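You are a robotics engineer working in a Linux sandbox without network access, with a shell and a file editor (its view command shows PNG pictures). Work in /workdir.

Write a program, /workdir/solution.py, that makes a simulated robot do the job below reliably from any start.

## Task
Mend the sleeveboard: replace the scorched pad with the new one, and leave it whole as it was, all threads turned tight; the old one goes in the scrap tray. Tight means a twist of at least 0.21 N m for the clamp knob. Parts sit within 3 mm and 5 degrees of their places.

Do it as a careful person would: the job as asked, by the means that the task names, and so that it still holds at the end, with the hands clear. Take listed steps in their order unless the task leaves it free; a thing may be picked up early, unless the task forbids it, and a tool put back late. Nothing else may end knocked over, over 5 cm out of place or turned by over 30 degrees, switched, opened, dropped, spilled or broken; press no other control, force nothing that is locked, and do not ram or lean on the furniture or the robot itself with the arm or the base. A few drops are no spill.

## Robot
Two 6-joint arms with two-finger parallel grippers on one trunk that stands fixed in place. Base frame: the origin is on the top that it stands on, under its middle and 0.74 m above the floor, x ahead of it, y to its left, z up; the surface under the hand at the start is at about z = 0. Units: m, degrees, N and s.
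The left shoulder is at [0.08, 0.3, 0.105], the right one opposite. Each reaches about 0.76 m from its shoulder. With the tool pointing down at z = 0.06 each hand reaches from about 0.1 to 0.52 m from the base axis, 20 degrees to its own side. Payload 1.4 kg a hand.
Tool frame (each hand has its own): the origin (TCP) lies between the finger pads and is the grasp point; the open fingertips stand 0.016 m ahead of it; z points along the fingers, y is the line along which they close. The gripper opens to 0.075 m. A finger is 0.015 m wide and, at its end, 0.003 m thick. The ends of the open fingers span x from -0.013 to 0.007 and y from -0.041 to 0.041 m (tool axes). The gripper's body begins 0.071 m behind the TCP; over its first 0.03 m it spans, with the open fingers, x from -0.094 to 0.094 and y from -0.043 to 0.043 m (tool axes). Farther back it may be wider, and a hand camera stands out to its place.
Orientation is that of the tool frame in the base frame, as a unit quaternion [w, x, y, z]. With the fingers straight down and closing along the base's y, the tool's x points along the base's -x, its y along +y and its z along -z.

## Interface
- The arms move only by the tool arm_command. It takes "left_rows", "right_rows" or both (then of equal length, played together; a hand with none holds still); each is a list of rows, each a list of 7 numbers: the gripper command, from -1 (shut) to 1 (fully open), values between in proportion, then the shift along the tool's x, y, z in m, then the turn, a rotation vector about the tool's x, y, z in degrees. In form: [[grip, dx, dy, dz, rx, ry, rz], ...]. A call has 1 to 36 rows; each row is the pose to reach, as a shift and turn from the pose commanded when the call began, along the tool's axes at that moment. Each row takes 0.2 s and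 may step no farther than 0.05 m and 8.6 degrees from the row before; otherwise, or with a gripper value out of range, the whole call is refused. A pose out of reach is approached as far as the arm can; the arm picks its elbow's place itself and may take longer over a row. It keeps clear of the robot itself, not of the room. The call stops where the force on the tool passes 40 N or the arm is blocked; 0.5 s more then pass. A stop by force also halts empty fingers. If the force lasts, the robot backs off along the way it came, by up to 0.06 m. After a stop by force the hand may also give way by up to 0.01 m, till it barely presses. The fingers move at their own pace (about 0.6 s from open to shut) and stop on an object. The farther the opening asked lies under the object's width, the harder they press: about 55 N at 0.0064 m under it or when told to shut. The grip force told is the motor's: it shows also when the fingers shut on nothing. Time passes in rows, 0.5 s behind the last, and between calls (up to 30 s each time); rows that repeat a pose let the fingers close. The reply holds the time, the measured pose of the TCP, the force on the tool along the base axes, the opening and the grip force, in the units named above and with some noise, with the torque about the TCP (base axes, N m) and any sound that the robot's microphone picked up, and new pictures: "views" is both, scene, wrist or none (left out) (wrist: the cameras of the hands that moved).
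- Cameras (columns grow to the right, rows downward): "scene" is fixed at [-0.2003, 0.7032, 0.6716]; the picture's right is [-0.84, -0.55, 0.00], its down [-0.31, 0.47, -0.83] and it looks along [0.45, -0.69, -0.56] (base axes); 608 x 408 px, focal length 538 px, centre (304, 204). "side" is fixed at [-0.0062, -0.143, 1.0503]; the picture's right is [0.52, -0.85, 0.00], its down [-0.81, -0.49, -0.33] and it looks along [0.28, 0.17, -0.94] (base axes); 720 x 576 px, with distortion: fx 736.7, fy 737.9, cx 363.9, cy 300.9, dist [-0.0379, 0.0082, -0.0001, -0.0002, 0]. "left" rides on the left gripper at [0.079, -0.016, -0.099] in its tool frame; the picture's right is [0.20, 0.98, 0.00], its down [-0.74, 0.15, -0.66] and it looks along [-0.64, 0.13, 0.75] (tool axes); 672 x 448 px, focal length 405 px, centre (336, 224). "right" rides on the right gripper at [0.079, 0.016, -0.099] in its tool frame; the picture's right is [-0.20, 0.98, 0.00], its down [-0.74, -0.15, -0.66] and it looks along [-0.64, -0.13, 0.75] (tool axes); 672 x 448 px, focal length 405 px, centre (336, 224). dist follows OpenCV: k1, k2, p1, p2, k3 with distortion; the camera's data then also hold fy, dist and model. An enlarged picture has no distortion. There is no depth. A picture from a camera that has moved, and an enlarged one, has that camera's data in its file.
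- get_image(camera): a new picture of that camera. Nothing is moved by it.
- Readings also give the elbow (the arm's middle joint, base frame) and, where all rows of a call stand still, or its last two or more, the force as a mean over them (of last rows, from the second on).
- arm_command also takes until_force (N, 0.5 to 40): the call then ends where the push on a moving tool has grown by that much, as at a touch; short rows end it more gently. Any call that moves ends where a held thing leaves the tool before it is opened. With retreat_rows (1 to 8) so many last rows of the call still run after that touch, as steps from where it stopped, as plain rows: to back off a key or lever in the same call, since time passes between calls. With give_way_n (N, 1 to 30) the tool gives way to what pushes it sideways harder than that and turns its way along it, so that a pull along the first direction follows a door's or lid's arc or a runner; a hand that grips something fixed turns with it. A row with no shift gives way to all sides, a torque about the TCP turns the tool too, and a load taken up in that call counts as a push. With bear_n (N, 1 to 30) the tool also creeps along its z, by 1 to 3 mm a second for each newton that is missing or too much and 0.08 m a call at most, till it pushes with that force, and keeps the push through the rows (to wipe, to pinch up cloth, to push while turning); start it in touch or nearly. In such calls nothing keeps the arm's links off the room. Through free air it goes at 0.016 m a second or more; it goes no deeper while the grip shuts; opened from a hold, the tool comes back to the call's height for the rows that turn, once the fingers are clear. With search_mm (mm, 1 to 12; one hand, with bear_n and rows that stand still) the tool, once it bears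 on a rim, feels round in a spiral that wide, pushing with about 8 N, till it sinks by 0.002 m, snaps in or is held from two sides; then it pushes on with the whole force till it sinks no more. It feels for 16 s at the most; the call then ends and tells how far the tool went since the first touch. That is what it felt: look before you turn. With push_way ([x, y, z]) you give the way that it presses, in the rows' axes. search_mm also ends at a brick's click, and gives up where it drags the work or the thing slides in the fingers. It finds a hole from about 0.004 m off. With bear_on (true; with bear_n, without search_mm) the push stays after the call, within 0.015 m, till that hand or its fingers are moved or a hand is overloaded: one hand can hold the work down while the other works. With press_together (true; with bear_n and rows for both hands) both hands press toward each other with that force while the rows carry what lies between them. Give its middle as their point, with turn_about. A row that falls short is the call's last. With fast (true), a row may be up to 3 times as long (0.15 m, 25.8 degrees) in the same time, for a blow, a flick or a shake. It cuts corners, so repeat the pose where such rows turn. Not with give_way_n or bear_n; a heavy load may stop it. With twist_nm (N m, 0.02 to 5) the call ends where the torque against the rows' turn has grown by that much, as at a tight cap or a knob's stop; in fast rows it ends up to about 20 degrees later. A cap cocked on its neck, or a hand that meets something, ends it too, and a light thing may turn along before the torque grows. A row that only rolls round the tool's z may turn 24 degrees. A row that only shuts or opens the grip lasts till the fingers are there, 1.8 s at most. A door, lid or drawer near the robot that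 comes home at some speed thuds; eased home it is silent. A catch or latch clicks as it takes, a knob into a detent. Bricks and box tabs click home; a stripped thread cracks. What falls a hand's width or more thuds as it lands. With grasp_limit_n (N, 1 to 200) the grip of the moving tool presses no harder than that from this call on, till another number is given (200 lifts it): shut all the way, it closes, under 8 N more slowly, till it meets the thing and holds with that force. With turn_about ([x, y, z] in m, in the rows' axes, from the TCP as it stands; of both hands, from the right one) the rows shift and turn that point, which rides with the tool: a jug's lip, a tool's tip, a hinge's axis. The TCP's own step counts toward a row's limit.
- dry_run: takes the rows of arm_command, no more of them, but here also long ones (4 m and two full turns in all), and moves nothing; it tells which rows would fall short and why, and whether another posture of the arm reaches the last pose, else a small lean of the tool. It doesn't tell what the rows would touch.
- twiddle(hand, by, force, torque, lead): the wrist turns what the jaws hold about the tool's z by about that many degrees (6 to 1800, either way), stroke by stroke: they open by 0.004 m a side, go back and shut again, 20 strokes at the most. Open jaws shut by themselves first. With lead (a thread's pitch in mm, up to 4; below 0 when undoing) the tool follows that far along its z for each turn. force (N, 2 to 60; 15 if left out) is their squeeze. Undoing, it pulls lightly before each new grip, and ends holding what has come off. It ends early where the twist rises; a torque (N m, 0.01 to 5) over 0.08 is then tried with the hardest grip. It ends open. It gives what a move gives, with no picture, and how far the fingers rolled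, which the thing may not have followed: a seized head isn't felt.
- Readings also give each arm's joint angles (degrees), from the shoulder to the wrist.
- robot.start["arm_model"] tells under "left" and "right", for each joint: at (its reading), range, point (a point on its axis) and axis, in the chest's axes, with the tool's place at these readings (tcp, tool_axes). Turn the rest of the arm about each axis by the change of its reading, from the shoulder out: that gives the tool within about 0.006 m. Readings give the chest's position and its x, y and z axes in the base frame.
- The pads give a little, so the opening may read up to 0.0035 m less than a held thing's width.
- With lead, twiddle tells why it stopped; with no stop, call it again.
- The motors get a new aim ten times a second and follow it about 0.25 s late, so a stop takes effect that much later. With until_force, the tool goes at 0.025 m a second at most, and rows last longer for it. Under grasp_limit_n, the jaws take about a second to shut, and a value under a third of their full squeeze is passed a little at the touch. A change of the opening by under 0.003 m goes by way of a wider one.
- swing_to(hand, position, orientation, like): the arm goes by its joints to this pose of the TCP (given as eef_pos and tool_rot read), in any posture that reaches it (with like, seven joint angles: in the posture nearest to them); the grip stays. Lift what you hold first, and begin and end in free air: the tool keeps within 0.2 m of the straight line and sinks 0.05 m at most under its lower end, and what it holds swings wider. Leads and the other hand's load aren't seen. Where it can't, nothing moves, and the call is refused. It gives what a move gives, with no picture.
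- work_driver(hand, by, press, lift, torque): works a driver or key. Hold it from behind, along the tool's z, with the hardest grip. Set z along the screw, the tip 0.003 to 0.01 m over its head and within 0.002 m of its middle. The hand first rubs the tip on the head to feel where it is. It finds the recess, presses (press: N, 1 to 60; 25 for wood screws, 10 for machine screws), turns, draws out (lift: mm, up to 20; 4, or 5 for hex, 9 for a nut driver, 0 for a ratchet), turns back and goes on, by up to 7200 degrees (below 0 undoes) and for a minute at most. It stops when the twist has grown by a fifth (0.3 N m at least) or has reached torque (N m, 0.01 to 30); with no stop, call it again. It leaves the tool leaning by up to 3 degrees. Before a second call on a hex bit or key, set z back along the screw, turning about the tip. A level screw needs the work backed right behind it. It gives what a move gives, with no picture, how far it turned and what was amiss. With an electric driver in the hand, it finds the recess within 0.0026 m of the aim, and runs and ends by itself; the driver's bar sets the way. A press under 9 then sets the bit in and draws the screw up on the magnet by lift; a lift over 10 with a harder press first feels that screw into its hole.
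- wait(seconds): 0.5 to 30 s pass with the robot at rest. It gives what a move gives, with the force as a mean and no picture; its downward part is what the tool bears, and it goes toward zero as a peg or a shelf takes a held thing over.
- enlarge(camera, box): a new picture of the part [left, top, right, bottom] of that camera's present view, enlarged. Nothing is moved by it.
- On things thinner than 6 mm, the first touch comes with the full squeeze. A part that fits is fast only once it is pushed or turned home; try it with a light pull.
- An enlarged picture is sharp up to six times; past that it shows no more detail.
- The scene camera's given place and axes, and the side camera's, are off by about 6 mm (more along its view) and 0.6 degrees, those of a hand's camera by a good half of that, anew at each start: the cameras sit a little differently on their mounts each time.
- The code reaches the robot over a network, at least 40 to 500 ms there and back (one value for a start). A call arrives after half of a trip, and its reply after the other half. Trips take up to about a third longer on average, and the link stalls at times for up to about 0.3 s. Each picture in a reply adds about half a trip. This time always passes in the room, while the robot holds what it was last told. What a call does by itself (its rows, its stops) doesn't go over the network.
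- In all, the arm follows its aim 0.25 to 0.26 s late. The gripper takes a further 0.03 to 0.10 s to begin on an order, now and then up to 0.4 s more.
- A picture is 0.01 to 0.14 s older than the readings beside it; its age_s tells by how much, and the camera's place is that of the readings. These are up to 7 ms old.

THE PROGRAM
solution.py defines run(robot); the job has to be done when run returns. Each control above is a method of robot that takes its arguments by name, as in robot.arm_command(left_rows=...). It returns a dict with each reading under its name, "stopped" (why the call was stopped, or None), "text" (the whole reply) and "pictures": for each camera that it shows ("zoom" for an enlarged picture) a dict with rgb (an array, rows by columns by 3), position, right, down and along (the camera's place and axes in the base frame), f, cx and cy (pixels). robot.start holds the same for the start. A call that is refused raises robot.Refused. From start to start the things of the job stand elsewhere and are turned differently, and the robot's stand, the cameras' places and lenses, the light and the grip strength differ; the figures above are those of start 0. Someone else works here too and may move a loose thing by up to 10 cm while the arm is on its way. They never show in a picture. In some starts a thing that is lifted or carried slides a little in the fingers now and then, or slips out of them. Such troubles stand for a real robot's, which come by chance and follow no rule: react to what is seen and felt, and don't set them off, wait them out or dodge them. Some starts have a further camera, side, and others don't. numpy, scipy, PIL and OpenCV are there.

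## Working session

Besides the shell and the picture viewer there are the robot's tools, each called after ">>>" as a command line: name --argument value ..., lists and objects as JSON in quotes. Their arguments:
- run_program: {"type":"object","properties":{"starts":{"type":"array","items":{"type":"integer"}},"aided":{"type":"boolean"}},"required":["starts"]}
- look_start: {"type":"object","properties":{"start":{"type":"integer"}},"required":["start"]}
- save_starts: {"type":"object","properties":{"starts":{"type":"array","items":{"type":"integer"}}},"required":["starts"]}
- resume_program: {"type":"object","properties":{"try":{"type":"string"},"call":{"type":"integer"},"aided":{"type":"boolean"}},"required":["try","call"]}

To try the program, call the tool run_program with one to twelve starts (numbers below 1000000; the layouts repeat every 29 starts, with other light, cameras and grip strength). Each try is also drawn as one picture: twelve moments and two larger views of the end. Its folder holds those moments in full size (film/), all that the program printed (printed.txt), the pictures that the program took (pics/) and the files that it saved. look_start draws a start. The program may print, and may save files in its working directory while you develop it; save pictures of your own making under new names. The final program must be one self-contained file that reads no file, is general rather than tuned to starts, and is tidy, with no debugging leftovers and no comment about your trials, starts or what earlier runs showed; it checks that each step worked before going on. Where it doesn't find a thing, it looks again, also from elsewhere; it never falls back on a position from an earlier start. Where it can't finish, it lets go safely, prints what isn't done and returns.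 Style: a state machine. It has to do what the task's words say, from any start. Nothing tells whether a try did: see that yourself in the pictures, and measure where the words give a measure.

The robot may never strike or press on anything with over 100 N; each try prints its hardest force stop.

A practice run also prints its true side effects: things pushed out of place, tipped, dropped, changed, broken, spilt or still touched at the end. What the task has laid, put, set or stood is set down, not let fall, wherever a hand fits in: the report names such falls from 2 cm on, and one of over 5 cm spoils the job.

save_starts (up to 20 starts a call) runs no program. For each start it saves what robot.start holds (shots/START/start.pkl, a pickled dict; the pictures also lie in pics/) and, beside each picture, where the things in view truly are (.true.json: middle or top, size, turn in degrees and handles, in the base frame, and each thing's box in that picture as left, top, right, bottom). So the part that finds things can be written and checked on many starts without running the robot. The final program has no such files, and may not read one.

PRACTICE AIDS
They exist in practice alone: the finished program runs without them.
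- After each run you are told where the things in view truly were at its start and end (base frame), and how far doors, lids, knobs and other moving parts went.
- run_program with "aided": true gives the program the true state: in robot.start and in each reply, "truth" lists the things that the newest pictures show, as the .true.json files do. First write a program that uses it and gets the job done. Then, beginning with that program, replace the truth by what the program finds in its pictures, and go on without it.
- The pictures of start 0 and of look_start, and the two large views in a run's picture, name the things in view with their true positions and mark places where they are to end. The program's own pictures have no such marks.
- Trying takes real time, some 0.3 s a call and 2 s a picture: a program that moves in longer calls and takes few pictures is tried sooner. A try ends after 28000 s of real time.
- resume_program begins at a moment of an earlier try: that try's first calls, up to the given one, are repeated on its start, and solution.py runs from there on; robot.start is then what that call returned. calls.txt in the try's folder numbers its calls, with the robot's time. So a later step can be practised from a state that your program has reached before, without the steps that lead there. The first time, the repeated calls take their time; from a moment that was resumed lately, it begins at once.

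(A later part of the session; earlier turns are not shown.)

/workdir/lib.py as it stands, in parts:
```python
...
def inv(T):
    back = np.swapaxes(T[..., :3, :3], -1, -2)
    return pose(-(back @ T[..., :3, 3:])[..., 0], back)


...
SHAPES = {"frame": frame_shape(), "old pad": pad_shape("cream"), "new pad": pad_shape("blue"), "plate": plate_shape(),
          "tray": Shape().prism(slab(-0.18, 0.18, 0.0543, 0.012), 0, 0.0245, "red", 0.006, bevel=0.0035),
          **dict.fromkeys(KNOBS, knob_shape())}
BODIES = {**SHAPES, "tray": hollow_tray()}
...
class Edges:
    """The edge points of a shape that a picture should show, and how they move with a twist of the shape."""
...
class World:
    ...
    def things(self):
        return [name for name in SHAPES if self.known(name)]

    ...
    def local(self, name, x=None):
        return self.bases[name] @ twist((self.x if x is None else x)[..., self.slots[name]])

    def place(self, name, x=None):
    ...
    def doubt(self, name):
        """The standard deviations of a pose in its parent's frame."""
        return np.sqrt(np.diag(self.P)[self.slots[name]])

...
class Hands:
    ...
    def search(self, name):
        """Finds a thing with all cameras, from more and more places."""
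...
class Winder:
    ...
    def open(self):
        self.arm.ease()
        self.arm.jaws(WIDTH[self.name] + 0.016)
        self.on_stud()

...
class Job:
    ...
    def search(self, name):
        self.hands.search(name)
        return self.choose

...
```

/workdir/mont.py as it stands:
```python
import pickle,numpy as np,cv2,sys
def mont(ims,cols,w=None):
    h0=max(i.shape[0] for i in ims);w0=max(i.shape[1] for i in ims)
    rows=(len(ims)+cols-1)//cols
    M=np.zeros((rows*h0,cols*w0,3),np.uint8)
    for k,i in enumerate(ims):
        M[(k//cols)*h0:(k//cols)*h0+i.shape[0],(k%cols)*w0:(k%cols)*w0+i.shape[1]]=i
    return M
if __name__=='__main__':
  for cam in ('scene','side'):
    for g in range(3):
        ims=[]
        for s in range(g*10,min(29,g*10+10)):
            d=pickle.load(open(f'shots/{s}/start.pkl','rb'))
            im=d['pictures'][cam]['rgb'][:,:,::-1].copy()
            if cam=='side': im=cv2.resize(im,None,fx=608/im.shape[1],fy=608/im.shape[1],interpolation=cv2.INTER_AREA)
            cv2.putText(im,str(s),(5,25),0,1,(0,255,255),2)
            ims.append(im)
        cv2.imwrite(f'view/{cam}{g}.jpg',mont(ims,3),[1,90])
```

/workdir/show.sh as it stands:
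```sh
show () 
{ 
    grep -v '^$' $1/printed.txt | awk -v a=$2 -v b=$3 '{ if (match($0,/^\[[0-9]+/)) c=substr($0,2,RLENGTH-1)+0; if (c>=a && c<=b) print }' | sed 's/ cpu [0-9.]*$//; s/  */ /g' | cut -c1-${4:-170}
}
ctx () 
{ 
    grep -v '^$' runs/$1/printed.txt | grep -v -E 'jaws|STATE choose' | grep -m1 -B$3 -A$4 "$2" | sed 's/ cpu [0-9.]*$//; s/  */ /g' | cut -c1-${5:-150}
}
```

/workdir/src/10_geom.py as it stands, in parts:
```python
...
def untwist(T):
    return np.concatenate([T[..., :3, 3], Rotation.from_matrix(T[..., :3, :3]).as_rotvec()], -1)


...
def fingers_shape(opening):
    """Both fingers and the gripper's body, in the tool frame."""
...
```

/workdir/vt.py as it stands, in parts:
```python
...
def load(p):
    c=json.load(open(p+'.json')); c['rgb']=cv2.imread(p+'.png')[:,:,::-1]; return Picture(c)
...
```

```bash
cd /workdir && . show.sh && grep -n -E 'STATE|Trouble' runs/022_start108/printed.txt | grep -v 'STATE choose' | sed 's/  */ /g' | cut -c1-120 | head -90
```

```text
1:[0 0s] STATE rise wall 3
5:[6 13s] STATE find_board wall 10
12:[11 20s] STATE calibrate wall 107
51:[61 164s] STATE search ['tray'] wall 379
64:[71 182s] STATE search ['new pad'] wall 431
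76:[82 199s] STATE undo_knob ['first knob'] wall 470
143:[160 412s] STATE put_aside ['first knob'] wall 676
151:[177 443s] STATE undo_knob ['second knob'] wall 702
218:[255 636s] STATE put_aside ['second knob'] wall 896
227:[272 662s] STATE remove_part ['plate'] wall 915
237:[288 686s] STATE put_aside ['plate'] wall 931
246:[305 712s] STATE scrap_part ['old pad'] wall 950
266:[347 775s] STATE fit_part ['new pad'] wall 998
287:[406 878s] STATE fit_part ['plate'] wall 1078
309:[455 953s] STATE fit_knob ['first knob'] wall 1135
357:[556 1163s] STATE fit_knob ['second knob'] wall 1374
382:[600 1254s] STATE tighten_knob ['first knob'] wall 1476
450:[695 1520s] STATE tighten_knob ['second knob'] wall 1807
518:[783 1786s] STATE inspect wall 2134
527:Trouble: the plate is not in its place.
528:[797 1820s] STATE recover wall 2170
530:[802 1827s] STATE search ['plate'] wall 2173
557:[829 1909s] STATE undo_knob ['first knob'] wall 2257
610:Trouble: the first knob is not seen where it was.
611:[909 2105s] STATE recover wall 2433
613:[914 2115s] STATE search ['first knob'] wall 2436
724:Trouble: the first knob is nowhere to be seen.
725:[1092 2483s] STATE recover wall 2698
727:[1096 2490s] STATE search ['first knob'] wall 2701
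849:Trouble: the first knob is nowhere to be seen.
850:[1284 2889s] STATE recover wall 2979
852:[1288 2896s] STATE search ['first knob'] wall 2981
899:[1348 3039s] STATE undo_knob ['first knob'] wall 3071
914:Trouble: the first knob is not seen where it was.
915:[1375 3088s] STATE recover wall 3103
917:[1380 3099s] STATE search ['first knob'] wall 3107
1014:Trouble: the first knob is nowhere to be seen.
1015:[1535 3407s] STATE recover wall 3330
1017:[1539 3414s] STATE search ['first knob'] wall 3332
1136:Trouble: the first knob is nowhere to be seen.
1137:[1718 3769s] STATE recover wall 3567
1139:[1722 3775s] STATE search ['first knob'] wall 3569
1239:Trouble: the first knob is nowhere to be seen.
1240:[1880 4066s] STATE recover wall 3777
1242:[1884 4073s] STATE search ['first knob'] wall 3779
1338:Trouble: the first knob is nowhere to be seen.
1339:[2039 4370s] STATE recover wall 3993
1341:[2043 4377s] STATE search ['first knob'] wall 3995
1352:[2055 4398s] STATE undo_knob ['first knob'] wall 4011
1368:Trouble: the first knob is not seen where it was.
1369:[2081 4450s] STATE recover wall 4047
1371:[2086 4460s] STATE search ['first knob'] wall 4051
1467:Trouble: the first knob is nowhere to be seen.
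1468:[2243 4767s] STATE recover wall 4254
1470:[2247 4774s] STATE search ['first knob'] wall 4256
1556:Trouble: the first knob is nowhere to be seen.
1557:[2394 5061s] STATE recover wall 4465
1559:[2398 5068s] STATE search ['first knob'] wall 4467
1605:[2458 5194s] STATE undo_knob ['first knob'] wall 4548
1613:Trouble: the first knob is not seen where it was.
1614:[2474 5216s] STATE recover wall 4561
1616:[2479 5226s] STATE search ['first knob'] wall 4564
1704:Trouble: the first knob is nowhere to be seen.
1705:[2628 5532s] STATE recover wall 4779
1707:[2632 5540s] STATE search ['first knob'] wall 4781
1799:Trouble: the first knob is nowhere to be seen.
1800:[2781 5828s] STATE recover wall 4985
1802:[2785 5835s] STATE search ['first knob'] wall 4987
1813:[2798 5859s] STATE undo_knob ['first knob'] wall 5004
1821:Trouble: the first knob is not seen where it was.
1822:[2814 5884s] STATE recover wall 5018
1824:[2819 5895s] STATE search ['first knob'] wall 5022
1916:Trouble: the first knob is nowhere to be seen.
1917:[2974 6207s] STATE recover wall 5234
1919:[2978 6214s] STATE search ['first knob'] wall 5236
2013:Trouble: the first knob is nowhere to be seen.
2014:[3133 6523s] STATE recover wall 5437
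2016:[3137 6530s] STATE search ['first knob'] wall 5439
2036:[3160 6576s] STATE undo_knob ['first knob'] wall 5470
2044:Trouble: the first knob is not seen where it was.
2045:[3178 6605s] STATE recover wall 5487
2047:[3183 6616s] STATE search ['first knob'] wall 5490
2143:Trouble: the first knob is nowhere to be seen.
2144:[3338 6919s] STATE recover wall 5691
2146:[3342 6926s] STATE search ['first knob'] wall 5693
2246:Trouble: the first knob is nowhere to be seen.
2247:[3499 7222s] STATE recover wall 5958
2249:[3503 7230s] STATE search ['first knob'] wall 5965
2260:[3515 7251s] STATE undo_knob ['first knob'] wall 5997
2268:Trouble: the first knob is not seen where it was.
```

```bash
cd /workdir && . show.sh && show runs/022_start108 783 935 150
```

```text
[783 1786s] track right frame True 0.73/157 0.73/157 0.73/157 moved 1.0mm 0.3deg err -5.6 -4.1 0.1 yaw 0.5 tilt 0.2/0 3.3s
[783 1786s] track right second knob True 0.96/56 moved 0.9mm 0.0deg err -5.5 -3.2 -0.3 yaw 0.0 tilt 0.2/0 0.1s
[783 1786s] measure rise 0.00 true [0.122, 0.122]
[783 1786s] STATE choose wall 2134
[783 1786s] STATE inspect wall 2134
[784 1794s] travel right to [356. -87. 116.] off 1.1
[786 1795s] track right tray True 0.97/97 0.98/97 moved 2.3mm 0.3deg err -6.2 -3.4 0.3 yaw -0.5 tilt 0.2/0 0.2s
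[788 1797s] track right old pad True 1.00/229 1.00/229 moved 1.0mm 0.3deg err -6.6 -2.6 -0.3 yaw 0.7 tilt 0.1/0 0.4s
[790 1802s] travel right to [ 240. -426. 187.] off 0.7
[791 1808s] travel left to [135. 2. 132.] off 2.4
[793 1809s] track left frame True 0.77/215 0.79/221 0.80/220 moved 2.6mm 0.5deg err -5.6 -3.9 0.1 yaw 0.5 tilt 0.2/0 7.8s
[795 1818s] track left new pad True 0.84/159 moved 0.3mm 0.1deg err -5.9 -3.6 0.4 yaw 0.5 tilt 0.2/0 0.1s
[797 1820s] track left plate True 0.72/81 moved 1.5mm 0.2deg err -7.5 1.2 0.6 yaw 0.7 tilt 0.2/0 0.1s
Trouble: the plate is not in its place.
[797 1820s] STATE recover wall 2170
[802 1827s] STATE choose wall 2173
[802 1827s] STATE search ['plate'] wall 2173
[804 1827s] track scene plate False 0.47/195 0.49/206 moved 0.0mm 0.0deg err 255.0 -18.8 0.0 yaw -63.0 tilt 0.0/0 0.4s
[804 1827s] track side plate True 0.73/137 0.73/137 moved 18.1mm 8.0deg err 262.9 -34.9 -0.2 yaw -54.9 tilt 0.0/0 0.3s
[804 1827s] find plate True err 262.9 -34.9 -0.2 yaw -54.9 tilt 0.0/0
[805 1838s] travel left to [240. 426. 187.] off 1.6
[806 1842s] travel right to [ 450. -167. 146.] off 1.9
[810 1843s] track right plate False 0.27/156 0.28/138 moved 0.0mm 0.0deg err 262.9 -34.9 -0.2 yaw -54.9 tilt 0.0/0 0.6s
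[810 1843s] track side plate True 0.80/157 0.79/156 moved 17.4mm 5.9deg err 263.0 -18.6 0.0 yaw -49.1 tilt 0.1/0 0.3s
[810 1843s] find plate True err 263.0 -18.6 0.0 yaw -49.1 tilt 0.1/0
[811 1856s] travel right to [ 454. -164. 173.] off 2.0
[813 1857s] track right plate False 0.18/170 0.31/173 moved 0.0mm 0.0deg err 263.0 -18.6 0.0 yaw -49.1 tilt 0.1/0 0.4s
[814 1861s] travel right to [ 240. -426. 187.] off 1.5
[815 1865s] travel left to [135. 93. 187.] off 2.3
[819 1867s] track scene plate False 0.42/113 0.44/113 moved 0.0mm 0.0deg err -5.8 -2.4 0.2 yaw 0.6 tilt 0.2/0 0.1s
[819 1867s] track left plate True 0.87/125 0.87/125 moved 0.8mm 0.3deg err -5.8 -2.6 0.2 yaw 0.4 tilt 0.2/0 0.3s
[819 1867s] find plate True err -5.8 -2.6 0.2 yaw 0.4 tilt 0.2/0
[820 1880s] travel left to [240. 426. 187.] off 2.9
[821 1886s] travel right to [226. -73. 166.] off 2.5
[825 1887s] track right plate True 0.59/174 0.59/174 moved 15.8mm 3.0deg err -70.5 131.1 0.1 yaw 4.1 tilt 0.0/0 0.6s
[825 1887s] track scene plate True 0.73/161 0.76/176 moved 3.1mm 0.3deg err -69.0 129.1 0.0 yaw 3.8 tilt 0.1/0 0.2s
[825 1887s] track side plate True 0.67/153 0.70/150 moved 4.4mm 0.2deg err -68.2 128.6 0.2 yaw 3.6 tilt 0.1/0 0.1s
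[825 1887s] find plate True err -68.2 128.6 0.2 yaw 3.6 tilt 0.1/0
[826 1901s] travel right to [ 240. -426. 187.] off 2.3
[827 1908s] travel left to [126. 94. 134.] off 1.9
[829 1909s] track left plate True 0.30/155 0.65/166 moved 11.1mm 2.5deg err -58.3 133.2 0.2 yaw 1.1 tilt 0.1/0 0.4s
[829 1909s] note_support plate None
[829 1909s] STATE choose wall 2257
[829 1909s] STATE undo_knob ['first knob'] wall 2257
[830 1911s] jaws right 47.5
[831 1918s] travel left to [240. 426. 187.] off 1.8
[836 1928s] travel right to [203. -26. 158.] off 0.6
[838 1929s] track right frame True 0.84/128 0.84/128 0.84/128 moved 1.2mm 0.3deg err -5.8 -3.4 0.1 yaw 0.5 tilt 0.2/0 4.1s
[838 1929s] track right first knob True 0.71/59 moved 0.4mm 0.0deg err -5.7 -2.5 -0.4 yaw 0.0 tilt 0.2/0 0.1s
[843 1941s] lower right left 0.7 side [0.2 0.4] F [2.4 3. 2.3]
[845 1942s] track right frame True 0.69/174 0.69/174 0.69/174 moved 1.3mm 0.2deg err -5.8 -3.4 0.1 yaw 0.5 tilt 0.2/0 4.4s
[845 1942s] track right first knob True 0.54/59 moved 0.2mm 0.0deg err -5.7 -2.4 -0.5 yaw 0.0 tilt 0.2/0 0.1s
[845 1942s] measure rise 0.00 true [0.122, 0.122]
[846 1948s] jaws right 30.8
[847 1951s] !! stopped in row 6 (right hand): the torque grew by the amount asked; the commanded pose is now the measured one
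[847 1951s] swing False yaw 389 (370..610) rise 0.07 off [-4.5 0.5 -0.1] F [0.2 1.6 1.3] T [ 0.02 -0.12 0.14]
[848 1952s] jaws right 28.9
[860 1966s] jaws right 47.0
[861 1968s] swing True yaw 369 (370..610) rise 0.07 off [ 0.8 1.1 -1.6] F [1.3 2. 0.6] T [-0.05 0.04 0.04]
[863 1969s] track right frame True 0.77/113 0.77/113 0.77/113 moved 0.3mm 0.2deg err -5.8 -3.4 0.1 yaw 0.5 tilt 0.2/0 3.6s
[863 1969s] track right first knob True 0.56/59 moved 0.7mm 0.0deg err -5.7 -2.4 -0.4 yaw 0.0 tilt 0.2/0 0.1s
[863 1969s] measure rise 0.00 true [0.122, 0.122]
[867 1979s] jaws right 30.2
[869 1992s] swing True yaw 610 (370..610) rise 0.83 off [-1.1 -0.6 -0.4] F [-0.3 2.7 1.4] T [ 0.15 0. -0.06]
[871 1994s] jaws right 47.1
[872 1997s] swing True yaw 370 (370..610) rise 0.83 off [ 1.8 0.5 -1.5] F [2.8 1.9 0.8] T [0.02 0.03 0.02]
[874 1998s] track right frame True 0.78/113 0.79/114 0.79/114 moved 0.4mm 0.2deg err -5.8 -3.4 0.1 yaw 0.5 tilt 0.2/0 3.8s
[874 1998s] track right first knob True 0.54/61 moved 0.7mm 0.0deg err -5.7 -2.4 -0.6 yaw 0.0 tilt 0.2/0 0.1s
[874 1998s] measure rise 0.25 true [0.123, 0.122]
[876 2005s] jaws right 29.7
[878 2018s] swing True yaw 609 (370..610) rise 1.08 off [-1.7 -0.6 0.2] F [-0.5 1.9 1.7] T [ 0.18 0.01 -0.04]
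[880 2020s] jaws right 47.4
[881 2024s] swing True yaw 370 (370..610) rise 1.08 off [-1. 0.5 -0.9] F [2.2 2.1 1.3] T [-0.02 -0.01 0.05]
[883 2025s] track right frame True 0.77/114 0.78/113 0.78/113 moved 0.4mm 0.2deg err -5.8 -3.4 0.1 yaw 0.5 tilt 0.2/0 3.5s
[883 2025s] track right first knob True 0.50/59 moved 0.3mm 0.0deg err -5.6 -2.4 -0.9 yaw 0.0 tilt 0.2/0 0.1s
[883 2025s] measure rise 0.97 true [0.124, 0.122]
[886 2033s] jaws right 31.0
[888 2047s] swing True yaw 610 (370..610) rise 1.81 off [-1.1 -0.7 0.4] F [-0.5 1.8 0.5] T [-0.01 -0.04 -0.06]
[890 2049s] jaws right 46.2
[891 2052s] swing True yaw 370 (370..610) rise 1.81 off [-0.7 1.7 -1.1] F [2.8 1.7 1.2] T [-0.01 0.01 0.02]
[893 2054s] track right frame True 0.76/113 0.77/114 0.77/114 moved 0.3mm 0.2deg err -5.7 -3.4 0.1 yaw 0.5 tilt 0.2/0 3.4s
[893 2054s] track right first knob True 0.43/60 moved 0.2mm 0.0deg err -5.6 -2.4 -0.2 yaw 0.0 tilt 0.2/0 0.0s
[893 2054s] measure rise 1.70 true [0.124, 0.122]
[895 2060s] jaws right 31.0
[897 2075s] swing True yaw 610 (370..610) rise 2.53 off [-0.6 -0.8 -0.1] F [-0.9 3.2 2. ] T [-0.09 0. -0.09]
[899 2077s] jaws right 46.9
[900 2081s] swing True yaw 370 (370..610) rise 2.53 off [-0.1 0.1 0.2] F [-1.2 -1.8 -1.4] T [ 0.05 -0.05 0.01]
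[902 2082s] track right frame True 0.77/113 0.77/113 0.77/113 moved 0.4mm 0.2deg err -5.7 -3.4 0.1 yaw 0.5 tilt 0.2/0 2.9s
[902 2082s] track right first knob True 0.42/61 moved 0.4mm 0.0deg err -5.6 -2.4 -0.3 yaw 0.0 tilt 0.2/0 0.0s
[902 2082s] measure rise 2.58 true [0.125, 0.122]
[903 2087s] jaws right 29.5
[904 2099s] swing True yaw 610 (370..610) rise 3.41 off [-0.5 -0.8 0.1] F [2.2 6.9 2.1] T [-0.39 0.01 -0.11]
[906 2100s] jaws right 47.4
[907 2104s] swing True yaw 370 (370..610) rise 3.41 off [-0.6 0.4 0.6] F [2.6 2.5 1.8] T [-0.02 0.02 0.04]
[909 2105s] track right frame True 0.79/113 0.79/113 0.79/113 moved 0.4mm 0.2deg err -5.7 -3.4 0.1 yaw 0.5 tilt 0.2/0 3.0s
[909 2105s] track right first knob False 0.33/60 moved 0.0mm 0.0deg err -5.6 -2.4 -0.5 yaw 0.0 tilt 0.2/0 0.0s
Trouble: the first knob is not seen where it was.
[909 2105s] STATE recover wall 2433
[914 2115s] STATE choose wall 2436
[914 2115s] STATE search ['first knob'] wall 2436
[916 2115s] track scene first knob True 0.61/54 0.59/55 moved 16.0mm 0.0deg err -74.7 59.7 -104.0 yaw 0.0 tilt 0.0/0 0.1s
[916 2115s] track side first knob True 0.39/61 0.66/48 moved 25.4mm 0.6deg err -54.1 71.7 -103.9 yaw 0.0 tilt 0.0/0 0.1s
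[916 2115s] find first knob True err -54.1 71.7 -103.9 yaw 0.0 tilt 0.0/0
[918 2124s] travel right to [ 240. -426. 187.] off 3.0
[919 2129s] travel left to [ 24. 89. 144.] off 3.3
[923 2130s] track scene first knob True 0.97/55 0.97/55 moved 5.1mm 0.0deg err -5.3 -2.4 1.1 yaw 0.0 tilt 0.2/0 0.1s
[923 2130s] find first knob True err -5.3 -2.4 1.1 yaw 0.0 tilt 0.2/0
[924 2139s] travel left to [240. 426. 187.] off 3.4
[925 2143s] travel right to [222. -11. 151.] off 5.9
[927 2144s] track right first knob False 0.41/53 0.43/55 moved 0.0mm 0.0deg err -5.3 -2.4 1.1 yaw 0.0 tilt 0.2/0 0.2s
[929 2150s] travel right to [ 240. -426. 187.] off 1.7
[930 2154s] travel left to [135. 93. 187.] off 0.7
[934 2156s] track scene first knob True 0.97/55 0.97/55 moved 5.4mm 0.0deg err -5.6 -2.5 1.3 yaw 0.0 tilt 0.2/0 0.1s
[934 2156s] track left first knob True 0.61/48 0.61/48 moved 1.5mm 0.1deg err -5.5 -2.4 0.5 yaw 0.0 tilt 0.2/0 0.1s
[934 2156s] find first knob True err -5.5 -2.4 0.5 yaw 0.0 tilt 0.2/0
[935 2164s] travel left to [240. 426. 187.] off 3.3
```

```bash
cd /workdir && . show.sh && show runs/022_start108 405 600 150 | grep -v -E 'jaws|swing|measure' | cut -c1-140 | head -70; ls runs/022_start108/dbg | head -40
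```

```text
[406 878s] track left frame True 0.95/50 0.95/50 moved 0.2mm 0.1deg err -5.6 -3.2 0.2 yaw -0.2 tilt 0.2/0 0.3s
[406 878s] track left new pad True 0.99/81 moved 0.8mm 0.1deg err -5.9 -3.0 0.2 yaw -0.2 tilt 0.2/0 0.1s
[406 878s] STATE choose wall 1078
[406 878s] STATE fit_part ['plate'] wall 1078
[406 878s] transfer plate right x 1 lean 4 
[408 885s] travel left to [240. 426. 187.] off 2.8
[410 891s] travel right to [ 241. -269. 53.] off 0.4
[412 892s] track right frame True 0.95/22 0.97/22 moved 1.2mm 0.2deg err -5.6 -3.3 0.2 yaw -0.2 tilt 0.2/0 0.1s
[412 892s] track right plate True 0.97/158 0.97/157 moved 1.4mm 0.4deg err -5.4 -3.8 -0.4 yaw 0.6 tilt 0.1/0 0.3s
[418 901s] lower right left -0.0 side [-1.3 0.9] F [1.8 0.3 0.9]
[424 909s] track right plate True 0.90/126 0.90/126 moved 0.3mm 0.2deg err -4.6 -3.9 -0.7 yaw 0.5 tilt 0.2/0 0.2s
[426 916s] travel right to [161. -80. 155.] off 1.4
[428 917s] track right plate True 0.89/125 0.88/126 moved 0.4mm 0.3deg err -5.5 -2.9 0.2 yaw -0.2 tilt 0.4/1 0.2s
[430 918s] track right frame True 0.88/48 0.87/48 moved 0.6mm 0.1deg err -5.6 -3.3 0.2 yaw -0.2 tilt 0.2/0 0.4s
[430 918s] doubt_between right frame 0.5
[438 930s] track right frame True 1.00/23 1.00/23 moved 0.3mm 0.1deg err -5.6 -3.3 0.2 yaw -0.2 tilt 0.2/0 0.4s
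[438 930s] track right plate True 0.95/125 0.95/126 moved 0.1mm 0.1deg err -5.8 -3.3 0.4 yaw -0.1 tilt 0.5/1 0.2s
[445 941s] lower right left 0.3 side [-0.4 -0.7] F [1.2 3.1 0.1]
[450 948s] lower right left 6.2 side [-0.6 -0.6] F [1.7 0.8 4.8]
[455 953s] track right frame True 0.82/71 0.80/73 0.91/22 moved 6.8mm 0.9deg err -5.5 -3.3 0.2 yaw -0.2 tilt 0.2/0 2.9s
[455 953s] track right plate True 0.96/144 moved 4.0mm 0.4deg err -6.7 -0.0 0.8 yaw -0.1 tilt 0.2/0 0.1s
[455 953s] STATE choose wall 1135
[455 953s] STATE fit_knob ['first knob'] wall 1135
[455 953s] transfer first knob right x -2 lean 0 
[460 967s] travel right to [ 199. -194. 45.] off 0.9
[462 968s] track right first knob True 0.96/56 0.96/56 moved 0.8mm 0.1deg err -5.8 -3.7 -0.2 yaw 0.0 tilt 0.0/0 0.2s
[467 976s] lower right left 0.6 side [-1. -0.4] F [0.1 0.4 1.7]
[473 983s] track right first knob True 0.93/36 0.93/36 moved 0.4mm 0.3deg err -5.3 -3.8 -0.2 yaw 0.0 tilt 0.8/0 0.2s
[476 995s] travel right to [206. -27. 160.] off 1.0
[478 996s] track right first knob True 0.87/36 0.87/36 moved 0.0mm 0.2deg err -6.4 -2.6 -0.3 yaw 0.0 tilt 0.3/1 0.1s
[480 998s] track right frame True 0.63/183 0.73/179 0.73/178 moved 2.8mm 0.5deg err -3.6 -8.3 0.2 yaw -0.3 tilt 0.2/0 6.9s
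[480 998s] doubt_between right frame 0.4
[488 1014s] track right first knob True 0.82/36 0.81/36 moved 0.1mm 0.3deg err -6.4 -4.3 -0.5 yaw 0.0 tilt 0.1/1 0.1s
[490 1016s] track right frame True 0.64/183 0.64/183 0.64/183 moved 0.9mm 0.4deg err -3.3 -8.8 0.2 yaw -0.5 tilt 0.2/0 6.0s
[490 1016s] doubt_between right frame 0.4
[498 1033s] lower right left 3.1 side [ 0.3 -1. ] F [1.6 1.6 5.6]
[502 1045s] comes_off True F [-0.1 -1.7 -2.7]
[505 1060s] travel right to [208. -33. 160.] off 1.6
[507 1061s] track right first knob True 0.90/36 0.90/36 moved 0.4mm 0.2deg err -6.4 -2.9 0.2 yaw 0.0 tilt 1.1/2 0.2s
[509 1063s] track right frame True 0.67/184 0.67/184 0.67/184 moved 3.5mm 0.6deg err -3.5 -8.7 0.2 yaw -0.4 tilt 0.2/0 5.4s
[509 1063s] doubt_between right frame 0.4
[517 1078s] track right first knob True 0.87/36 0.87/36 moved 0.1mm 0.2deg err -6.0 -4.7 0.0 yaw 0.0 tilt 0.1/1 0.1s
[519 1079s] track right frame True 0.63/183 0.64/183 0.64/183 moved 0.7mm 0.3deg err -3.3 -8.9 0.2 yaw -0.5 tilt 0.2/0 5.4s
[519 1079s] doubt_between right frame 0.4
[524 1092s] lower right left 3.7 side [-0.3 0.4] F [0.6 4.2 5.3]
[528 1105s] comes_off True F [-0.9 -2.1 -2.5]
[530 1117s] travel right to [208. -32. 159.] off 1.1
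[532 1118s] track right first knob True 0.87/36 0.88/36 moved 0.4mm 0.5deg err -6.5 -2.9 0.3 yaw 0.0 tilt 0.6/1 0.2s
[534 1119s] track right frame True 0.64/180 0.64/184 0.64/180 moved 3.0mm 0.5deg err -3.4 -8.8 0.2 yaw -0.5 tilt 0.2/0 5.2s
[534 1119s] doubt_between right frame 0.4
[542 1134s] track right first knob True 0.80/36 0.80/36 moved 0.0mm 0.3deg err -5.7 -4.2 0.4 yaw 0.0 tilt 0.5/1 0.1s
[544 1136s] track right frame True 0.64/183 0.64/183 0.64/183 moved 0.7mm 0.2deg err -3.3 -8.8 0.2 yaw -0.6 tilt 0.2/0 5.0s
[544 1136s] doubt_between right frame 0.4
[547 1146s] lower right left 4.1 side [-0.4 0.2] F [0.4 0.5 6.2]
[551 1159s] comes_off False F [2.1 2.7 1.1]
[556 1163s] track right frame True 0.80/163 0.81/163 0.81/163 moved 3.0mm 0.4deg err -4.6 -8.4 0.2 yaw -0.5 tilt 0.1/0 4.2s
[556 1163s] track right first knob True 0.81/57 moved 1.9mm 0.1deg err -4.7 -8.0 -1.9 yaw 0.0 tilt 0.2/0 0.1s
[556 1163s] STATE choose wall 1374
[556 1163s] STATE fit_knob ['second knob'] wall 1374
[556 1163s] transfer second knob right x -2 lean 0 
[559 1178s] travel right to [ 105. -134. 45.] off 0.5
[561 1179s] track right frame True 0.80/65 0.83/64 0.84/64 moved 3.5mm 0.8deg err -4.9 -7.6 0.2 yaw -0.4 tilt 0.2/0 1.9s
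[561 1179s] track right second knob True 0.86/56 0.85/57 moved 1.5mm 0.0deg err -6.6 -2.9 -0.5 yaw 0.0 tilt 0.0/0 0.2s
[566 1189s] lower right left 0.3 side [-0. 0.1] F [ 0.5 -1. 1.7]
[570 1194s] track right second knob True 0.90/38 0.91/37 moved 0.8mm 2.8deg err -6.5 -2.1 -0.3 yaw 0.0 tilt 3.0/0 0.2s
[571 1198s] travel right to [232. -86. 158.] off 2.0
[573 1199s] track right second knob True 0.89/37 0.88/37 moved 0.3mm 0.3deg err -5.9 -3.0 -0.9 yaw 0.0 tilt 0.5/3 0.2s
[575 1201s] track right frame True 0.72/273 0.72/273 0.75/266 moved 0.9mm 0.2deg err -4.7 -6.8 0.2 yaw -0.5 tilt 0.2/0 7.8s
[575 1201s] doubt_between right frame 0.4
[580 1214s] track right second knob True 0.80/38 0.80/38 moved 0.2mm 0.2deg err -6.5 -3.0 -0.9 yaw 0.0 tilt 0.3/3 0.1s
0490_right_frame.jpg
0509_right_frame.jpg
0519_right_frame.jpg
0534_right_frame.jpg
0544_right_frame.jpg
0615_right_frame.jpg
0622_right_frame.jpg
0632_right_frame.jpg
0639_right_frame.jpg
0650_right_frame.jpg
0659_right_frame.jpg
0669_right_frame.jpg
0677_right_frame.jpg
0804_scene_plate.jpg
0810_right_plate.jpg
0813_right_plate.jpg
0819_scene_plate.jpg
0825_right_plate.jpg
0825_side_plate.jpg
0829_left_plate.jpg
0845_right_frame.jpg
0883_right_firstknob.jpg
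0893_right_firstknob.jpg
0902_right_firstknob.jpg
0909_right_firstknob.jpg
0927_right_firstknob.jpg
0944_right_firstknob.jpg
0959_right_firstknob.jpg
0966_left_firstknob.jpg
0971_right_firstknob.jpg
1001_right_firstknob.jpg
1111_left_firstknob.jpg
1116_left_firstknob.jpg
1122_right_firstknob.jpg
1127_left_firstknob.jpg
1141_left_firstknob.jpg
1144_left_firstknob.jpg
1151_right_firstknob.jpg
1158_left_firstknob.jpg
1161_left_firstknob.jpg
```

```bash
cd /workdir && ls runs/022_start108/pics | grep -E '^(45[0-9]|4[78][0-9])' ; cat vt.py | head -60; cat pv.py
```

```text
453_right.json
453_right.png
471_right.json
471_right.png
479_right.json
479_right.png
from lib import *
import json,time,pickle
from mont import mont
def load(p):
    c=json.load(open(p+'.json')); c['rgb']=cv2.imread(p+'.png')[:,:,::-1]; return Picture(c)
def draw(pic,fits,guess=None,tag=''):
    im=np.ascontiguousarray(pic.rgb[:,:,::-1].astype(np.uint8))
    if guess is not None:
        for p in guess: cv2.circle(im,tuple(int(v*16) for v in p),8,(255,0,255),-1,16,4)
    for f in fits:
        if f.n==0: continue
        e=f.edges;good=(np.abs(f.miss)<1.2)&(f.weight>.3)
        for p,g in zip(e.pixels,good.any(1)): cv2.circle(im,tuple(int(v*16) for v in p),16,(0,255,0) if g else (0,0,255),-1,16,4)
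    cv2.putText(im,tag+' '+' '.join('%.2f/%d'%(f.share,f.n) for f in fits),(4,16),0,.55,(0,255,255),1)
    return im
MOUNT={h:pose((0.079,0.0164*s,-0.0996),Rotation.from_matrix(np.array([[-.203*s,.979,0],[-.738,-.153*s,-.657],[-.644,-.133*s,.754]]).T).as_matrix()) for h,s in(('left',-1),('right',1))}
def union(parts):
    S=Shape()
    for sh,T in parts:
        e=sh.edges.copy();e[:,:3]=carry(T,e[:,:3]);e[:,3:6]=e[:,3:6]@T[:3,:3].T;e[:,6]+=len(S.planes)
        S.edges=np.vstack([S.edges,e]);S.paints+=sh.paints
        for pl in sh.planes:
            n=pl[:,:3]@T[:3,:3].T;S.planes.append(np.c_[n,pl[:,3]-n@T[:3,3]])
    return S
FULL=union([(SHAPES['frame'],np.eye(4)),(SHAPES['old pad'],flat(.1,0,.085)),(SHAPES['plate'],flat(.1,0,.101)),(SHAPES['first knob'],flat(.07,0,.113)),(SHAPES['first knob'],flat(.13,0,.113))])
def camcov(T,sh,tu):
    A=adjoint(inv(T)@pose((0,0,.125)));return A@spread(sh,tu)@A.T
import sys,glob,cv2,os
from mont import mont
# usage: pv.py rundir first last [cols] [scale] [filter]
run=sorted(glob.glob('runs/*'+sys.argv[1]+'*'))[-1]; a,b=int(sys.argv[2]),int(sys.argv[3]); cols=int(sys.argv[4]) if len(sys.argv)>4 else 2
sc=float(sys.argv[5]) if len(sys.argv)>5 else 1; fl=sys.argv[6] if len(sys.argv)>6 else ''
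ims=[]
for f in sorted(glob.glob(run+'/pics/*.png')):
    n=os.path.basename(f)
    if a<=int(n.split('_')[0])<=b and fl in n and int(n.split('_')[0])>0:
        im=cv2.imread(f); im=cv2.resize(im,None,fx=sc*672/im.shape[1],fy=sc*672/im.shape[1],interpolation=cv2.INTER_AREA); cv2.putText(im,n[:-4],(4,16),0,.5,(0,255,255),1); ims.append(im)
print(run,len(ims)); cv2.imwrite('view/a.jpg',mont(ims,cols),[1,92])
```

View /workdir/runs/022_start108/dbg/0490_right_frame.jpg

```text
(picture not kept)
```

```bash
cd /workdir && python3 - <<'E'
import pickle,cv2,numpy as np,vt
from devtail import *
OBS,_=pickle.load(open('runs/022_start108/obs.pkl','rb'))
os_=[o for o in OBS if o['call']==455]
pic=vt.load('runs/022_start108/pics/453_right')
im=np.ascontiguousarray(pic.rgb[:,:,::-1].astype(np.uint8))
for o in os_:
    print(o['name'],o['share'],o['n'],o['T'][:3,3].round(4))
J,state=pickle.load(open('runs/022_start108/st/455.pkl','rb'))
W=J.world
for n in W.things(): print(n,W.parents[n],(untwist(W.local(n))*[1e3,1e3,1e3,57.3,57.3,57.3]).round(1),(W.doubt(n)*[1e3,1e3,1e3,57.3,57.3,57.3]).round(2))
back=inv(W.place('right camera'))
for n,c in (('frame',(0,255,0)),('plate',(0,0,255)),('new pad',(255,0,255))):
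    others=[(BODIES[m],back@W.place(m)) for m in W.things() if m!=n]+[(fingers_shape(.06),inv(W.local('right camera')))]
    e=Edges(pic,SHAPES[n],back@W.place(n),others)
    for p in e.pixels: cv2.circle(im,tuple(int(v*16) for v in p),16,c,-1,16,4)
cv2.imwrite('view/a.jpg',cv2.resize(im,None,fx=1.5,fy=1.5),[1,92])
E
```

```text
frame 0.9073532149681143 22 [ 0.0032 -0.1035  0.2489]
plate 0.9583983383759578 144 [ 0.0017 -0.0386  0.1709]
frame None [ 1.753e+02  3.660e+01  2.000e-01 -2.000e-01  1.000e-01 -6.620e+01] [0.77 1.14 0.26 0.07 0.06 0.21]
old pad tray [-9.740e+01  7.000e-01  2.000e+00  1.000e-01  2.000e-01 -1.796e+02] [0.72 0.59 0.43 0.13 0.1  0.15]
new pad frame [ 1.004e+02 -6.000e-01  8.510e+01  0.000e+00 -0.000e+00  1.000e-01] [0.32 0.22 0.17 0.1  0.09 0.13]
plate frame [ 9.680e+01 -3.000e-01  1.016e+02 -0.000e+00  1.000e-01  1.000e-01] [0.27 0.21 0.18 0.1  0.09 0.12]
tray None [ 3.984e+02 -8.450e+01  9.000e-01 -2.000e-01  0.000e+00  8.850e+01] [1.09 0.95 0.28 0.09 0.07 0.22]
first knob None [ 2.002e+02 -1.955e+02 -1.000e-01 -0.000e+00  0.000e+00 -4.290e+01] [0.96 0.98 0.34 0.1  0.1  0.92]
second knob None [ 104.3 -132.6   -0.4    0.    -0.   128. ] [0.83 0.9  0.32 0.1  0.1  0.92]
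```

View /workdir/view/a.jpg

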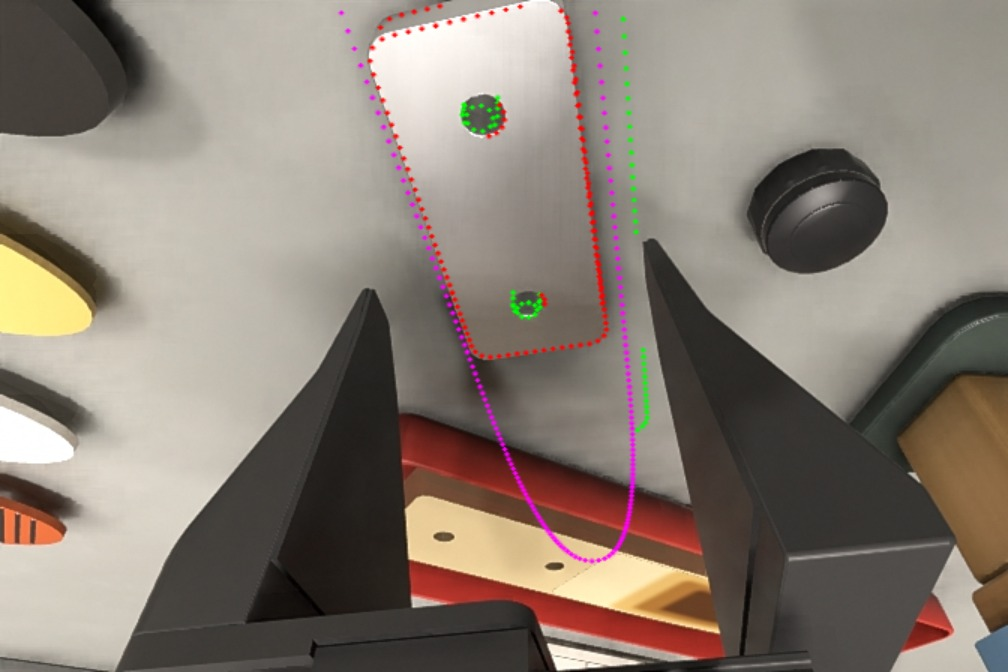

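```bash
cd /workdir && sed -n '453,458p' runs/022_start108/calls.txt | cut -c1-150; grep -n -E ' 95[0-9]\.' runs/022_start108/calls.txt | cut -c1-120 | head; ls runs/022_start108/pics | grep png | awk -F_ '$1>=440 && $1<=530' | tr '\n' ' '
```

```text
453 951.5 s arm_command
454 952.6 s wait
455 952.8 s get_image
456 957.0 s arm_command
457 963.2 s arm_command
458 964.5 s arm_command
453:453 951.5 s arm_command
454:454 952.6 s wait
455:455 952.8 s get_image
456:456 957.0 s arm_command
446_left.png 453_right.png 465_right.png 469_right.png 471_right.png 479_right.png 497_right.png 504_right.png 516_right.png 521_right.png 523_right.png 
```

```bash
cd /workdir && grep -E 'get_image' runs/022_start108/calls.txt | awk '$1>400 && $1<500 {printf "%s:%s ", $1,$2}'; echo; for n in 446_left 453_right 465_right 469_right 471_right 479_right 497_right 504_right; do python3 -c "
import json;c=json.load(open('runs/022_start108/pics/$n.json'));print('$n',[round(x,3) for x in c['position']],{k:v for k,v in c.items() if k in('clock','time','age_s','call')})"; done; grep -c . runs/022_start108/calls.txt; ls runs/022_start108/pics | grep -c png
```

```text
406:878.6 412:892.5 424:909.4 428:916.9 430:918.6 438:929.8 455:952.8 462:968.4 473:982.9 478:996.1 480:997.8 488:1014.5 490:1016.2 
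446_left [0.154, 0.066, 0.232] {'age_s': 0.014}
453_right [0.169, -0.308, 0.147] {'age_s': 0.024}
465_right [0.169, -0.308, 0.145] {'age_s': 0.022}
469_right [0.185, -0.166, 0.251] {'age_s': 0.026}
471_right [0.185, -0.166, 0.251] {'age_s': 0.045}
479_right [0.239, -0.142, 0.246] {'age_s': 0.038}
497_right [0.237, -0.145, 0.249] {'age_s': 0.049}
504_right [0.161, -0.121, 0.144] {'age_s': 0.032}
4146
1497
```

```bash
cd /workdir && cat > ov.py <<'E'
# ov.py RUN STATE PIC : model of a pickled state drawn on a picture
import pickle,cv2,numpy as np,vt,sys
from devtail import *
run,st,p=sys.argv[1:4]
pic=vt.load('runs/%s/pics/%s'%(run,p));side=p.split('_')[1]
im=np.ascontiguousarray(pic.rgb[:,:,::-1].astype(np.uint8))
J,state=pickle.load(open('runs/%s/st/%s.pkl'%(run,st),'rb'));W=J.world
back=inv(W.place(side+' camera'))
for n,c in zip(W.things(),[(0,255,0),(0,255,255),(255,0,255),(0,0,255),(255,255,0),(255,0,0),(255,128,0)]):
    others=[(BODIES[m],back@W.place(m)) for m in W.things() if m!=n]+([(fingers_shape(W.arms[side].opening),inv(W.local(side+' camera')))] if side in W.arms else [])
    e=Edges(pic,SHAPES[n],back@W.place(n),others)
    for q in e.pixels: cv2.circle(im,tuple(int(v*16) for v in q),12,c,-1,16,4)
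cv2.imwrite('view/a.jpg',cv2.resize(im,None,fx=1.4,fy=1.4),[1,92])
E
python3 ov.py 022_start108 455 497_right
```

```text
(no output)
```

View /workdir/view/a.jpg

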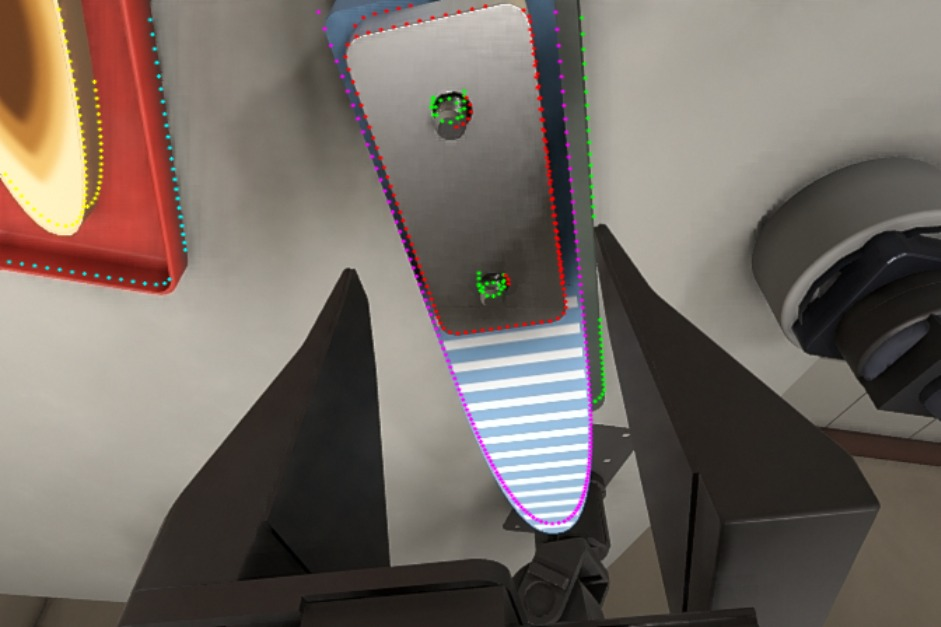

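```bash
cd /workdir && cat > t31.py <<'E'
import re,glob,numpy as np,collections,sys
D=collections.defaultdict(list)
for f in glob.glob('runs/0%s_*/printed.txt'%sys.argv[1]):
    off=None
    for l in open(f):
        m=re.search(r'track (\w+) ([a-z ]+?) (True|False) ((?:[\d.]+/\d+ )+)moved ([\d.]+)mm ([\d.]+)deg err (\S+) (\S+) (\S+) yaw (\S+)',l)
        if not m: continue
        cam,name,ok,sh=m.groups()[:4];e=np.array(m.groups()[6:9],float)
        if name=='frame' and ok=='True': off=e
        if off is None: continue
        s=[tuple(map(float,x.split('/'))) for x in sh.split()]
        if 'start108' in f and int(l[1:].split()[0])>829: continue
        good=np.linalg.norm(e-off)<6
        D[name.split()[-1] if 'knob' in name else name,'hand' if cam in('left','right') else 'fixed',bool(good)].append(max(x[0] for x in s[:2]))
for k in sorted(D): print(k,len(D[k]),np.percentile(D[k],[0,1,5,20,50,80,95,100]).round(2))
E
python3 t31.py '[12][289]'
```

```text
('frame', 'fixed', True) 58 [0.49 0.5  0.64 0.76 0.84 0.9  0.96 0.99]
('frame', 'hand', True) 1777 [0.   0.63 0.73 0.8  0.86 0.92 0.97 1.  ]
('knob', 'hand', False) 8 [0.75 0.75 0.76 0.77 0.89 0.92 0.96 0.98]
('knob', 'hand', True) 1320 [0.49 0.58 0.64 0.74 0.84 0.94 0.97 1.  ]
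('new pad', 'fixed', False) 48 [0.46 0.54 0.67 0.77 0.96 0.97 0.98 1.  ]
('new pad', 'fixed', True) 78 [0.   0.53 0.87 0.93 0.96 0.98 0.99 1.  ]
('new pad', 'hand', False) 60 [0.24 0.45 0.97 0.98 0.99 1.   1.   1.  ]
('new pad', 'hand', True) 242 [0.11 0.85 0.94 0.97 0.99 1.   1.   1.  ]
('old pad', 'hand', False) 3 [0.99 0.99 0.99 0.99 1.   1.   1.   1.  ]
('old pad', 'hand', True) 112 [0.82 0.86 0.92 0.95 0.98 1.   1.   1.  ]
('plate', 'fixed', False) 13 [0.29 0.31 0.39 0.55 0.7  0.75 0.79 0.8 ]
('plate', 'fixed', True) 8 [0.44 0.45 0.51 0.69 0.8  0.84 0.94 0.98]
('plate', 'hand', False) 13 [0.17 0.18 0.24 0.31 0.39 0.93 0.93 0.94]
('plate', 'hand', True) 239 [0.6  0.69 0.77 0.85 0.9  0.95 0.98 1.  ]
('tray', 'fixed', False) 15 [0.   0.13 0.64 0.96 0.98 0.99 1.   1.  ]
('tray', 'fixed', True) 108 [0.   0.65 0.84 0.94 0.98 0.99 1.   1.  ]
('tray', 'hand', False) 15 [0.63 0.67 0.82 0.93 0.99 1.   1.   1.  ]
('tray', 'hand', True) 87 [0.86 0.9  0.93 0.96 0.98 1.   1.   1.  ]
```

```bash
cd /workdir && . show.sh && grep -n -E 'Trouble|STATE' runs/022_start115/printed.txt | grep -v choose | sed 's/  */ /g' | cut -c1-100 | sed -n '12,50p'; ctx 022_start115 'does not lie right' 16 6 150
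```

```text
308:[400 934s] STATE scrap_part ['old pad'] wall 1359
327:[451 1008s] STATE fit_part ['new pad'] wall 1408
346:[503 1092s] STATE fit_part ['plate'] wall 1481
365:[547 1157s] STATE fit_knob ['first knob'] wall 1540
390:[594 1235s] STATE fit_knob ['second knob'] wall 1629
406:Trouble: the second knob does not lie right in the fingers.
407:[631 1299s] STATE recover wall 1676
409:[636 1305s] STATE fit_knob ['second knob'] wall 1681
417:Trouble: the right arm's joints do not go that far.
418:[650 1320s] STATE recover wall 1702
420:[655 1331s] STATE fit_knob ['second knob'] wall 1711
443:Trouble: the second knob does not lie right in the fingers.
444:[705 1404s] STATE recover wall 1785
446:[710 1411s] STATE fit_knob ['second knob'] wall 1790
450:Trouble: the second knob does not lie right in the fingers.
451:[715 1415s] STATE recover wall 1796
453:[720 1420s] STATE fit_knob ['second knob'] wall 1800
485:[777 1505s] STATE tighten_knob ['first knob'] wall 1881
575:[891 1778s] STATE tighten_knob ['second knob'] wall 2233
665:[1008 2079s] STATE inspect wall 2517
676:[1026 2110s] STATE retire wall 2538
[594 1235s] track left first knob True 0.61/56 moved 1.1mm 0.1deg err 6.9 -18.9 0.7 yaw 0.0 tilt 0.1/0 0.1s
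[594 1235s] measure rise 6.21 true [0.128, 0.009]
[594 1235s] STATE fit_knob ['second knob'] wall 1629
[594 1235s] transfer second knob right x -3 lean 8 
[597 1251s] travel left to [240. 426. 187.] off 1.9
[600 1257s] travel right to [ 185. -150. 46.] off 0.6
[602 1258s] track right frame True 0.81/31 0.69/30 0.68/30 moved 1.6mm 0.2deg err 8.2 -17.9 0.6 yaw -0.7 tilt 0.1/0 0.5s
[602 1258s] track right second knob True 0.94/58 0.94/58 moved 0.8mm 0.1deg err 4.6 -18.8 0.0 yaw 0.0 tilt 0.0/0 0.1s
[608 1267s] lower right left -1.1 side [-1.3 -0.4] F [0.1 0.7 0.6]
[616 1277s] track right second knob True 0.66/38 0.69/38 moved 2.8mm 1.7deg err 6.3 -19.2 -1.0 yaw 0.0 tilt 1.7/1 0.1s
[617 1284s] travel right to [282. -71. 161.] off 0.7
[619 1286s] track right second knob True 0.57/27 0.59/28 moved 0.2mm 0.2deg err 4.4 -17.0 -1.7 yaw 0.0 tilt 2.8/4 0.1s
[621 1287s] track right frame True 0.95/184 0.94/185 moved 3.3mm 0.3deg err 8.1 -17.9 0.7 yaw -0.7 tilt 0.1/0 0.7s
[621 1287s] doubt_between right frame 0.6
[629 1297s] track right second knob False 0.52/37 0.53/38 moved 0.0mm 0.0deg err 6.0 -18.4 -1.4 yaw 0.0 tilt 0.2/1 0.1s
[631 1299s] track right second knob False 0.54/38 0.54/38 moved 0.0mm 0.0deg err 6.0 -18.4 -1.4 yaw 0.0 tilt 0.2/1 0.2s
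Trouble: the second knob does not lie right in the fingers.
[631 1299s] STATE recover wall 1676
[636 1305s] STATE fit_knob ['second knob'] wall 1681
[636 1305s] travel right to [281. -72. 161.] off 1.0
[638 1306s] track right second knob True 0.56/27 0.57/28 moved 1.7mm 0.8deg err 5.7 -16.2 -2.8 yaw 0.0 tilt 3.4/4 0.2s
[640 1308s] track right frame True 0.93/191 0.93/191 moved 1.3mm 0.1deg err 8.1 -17.9 0.7 yaw -0.7 tilt 0.1/0 0.6s
[640 1308s] doubt_between right frame 0.6
```

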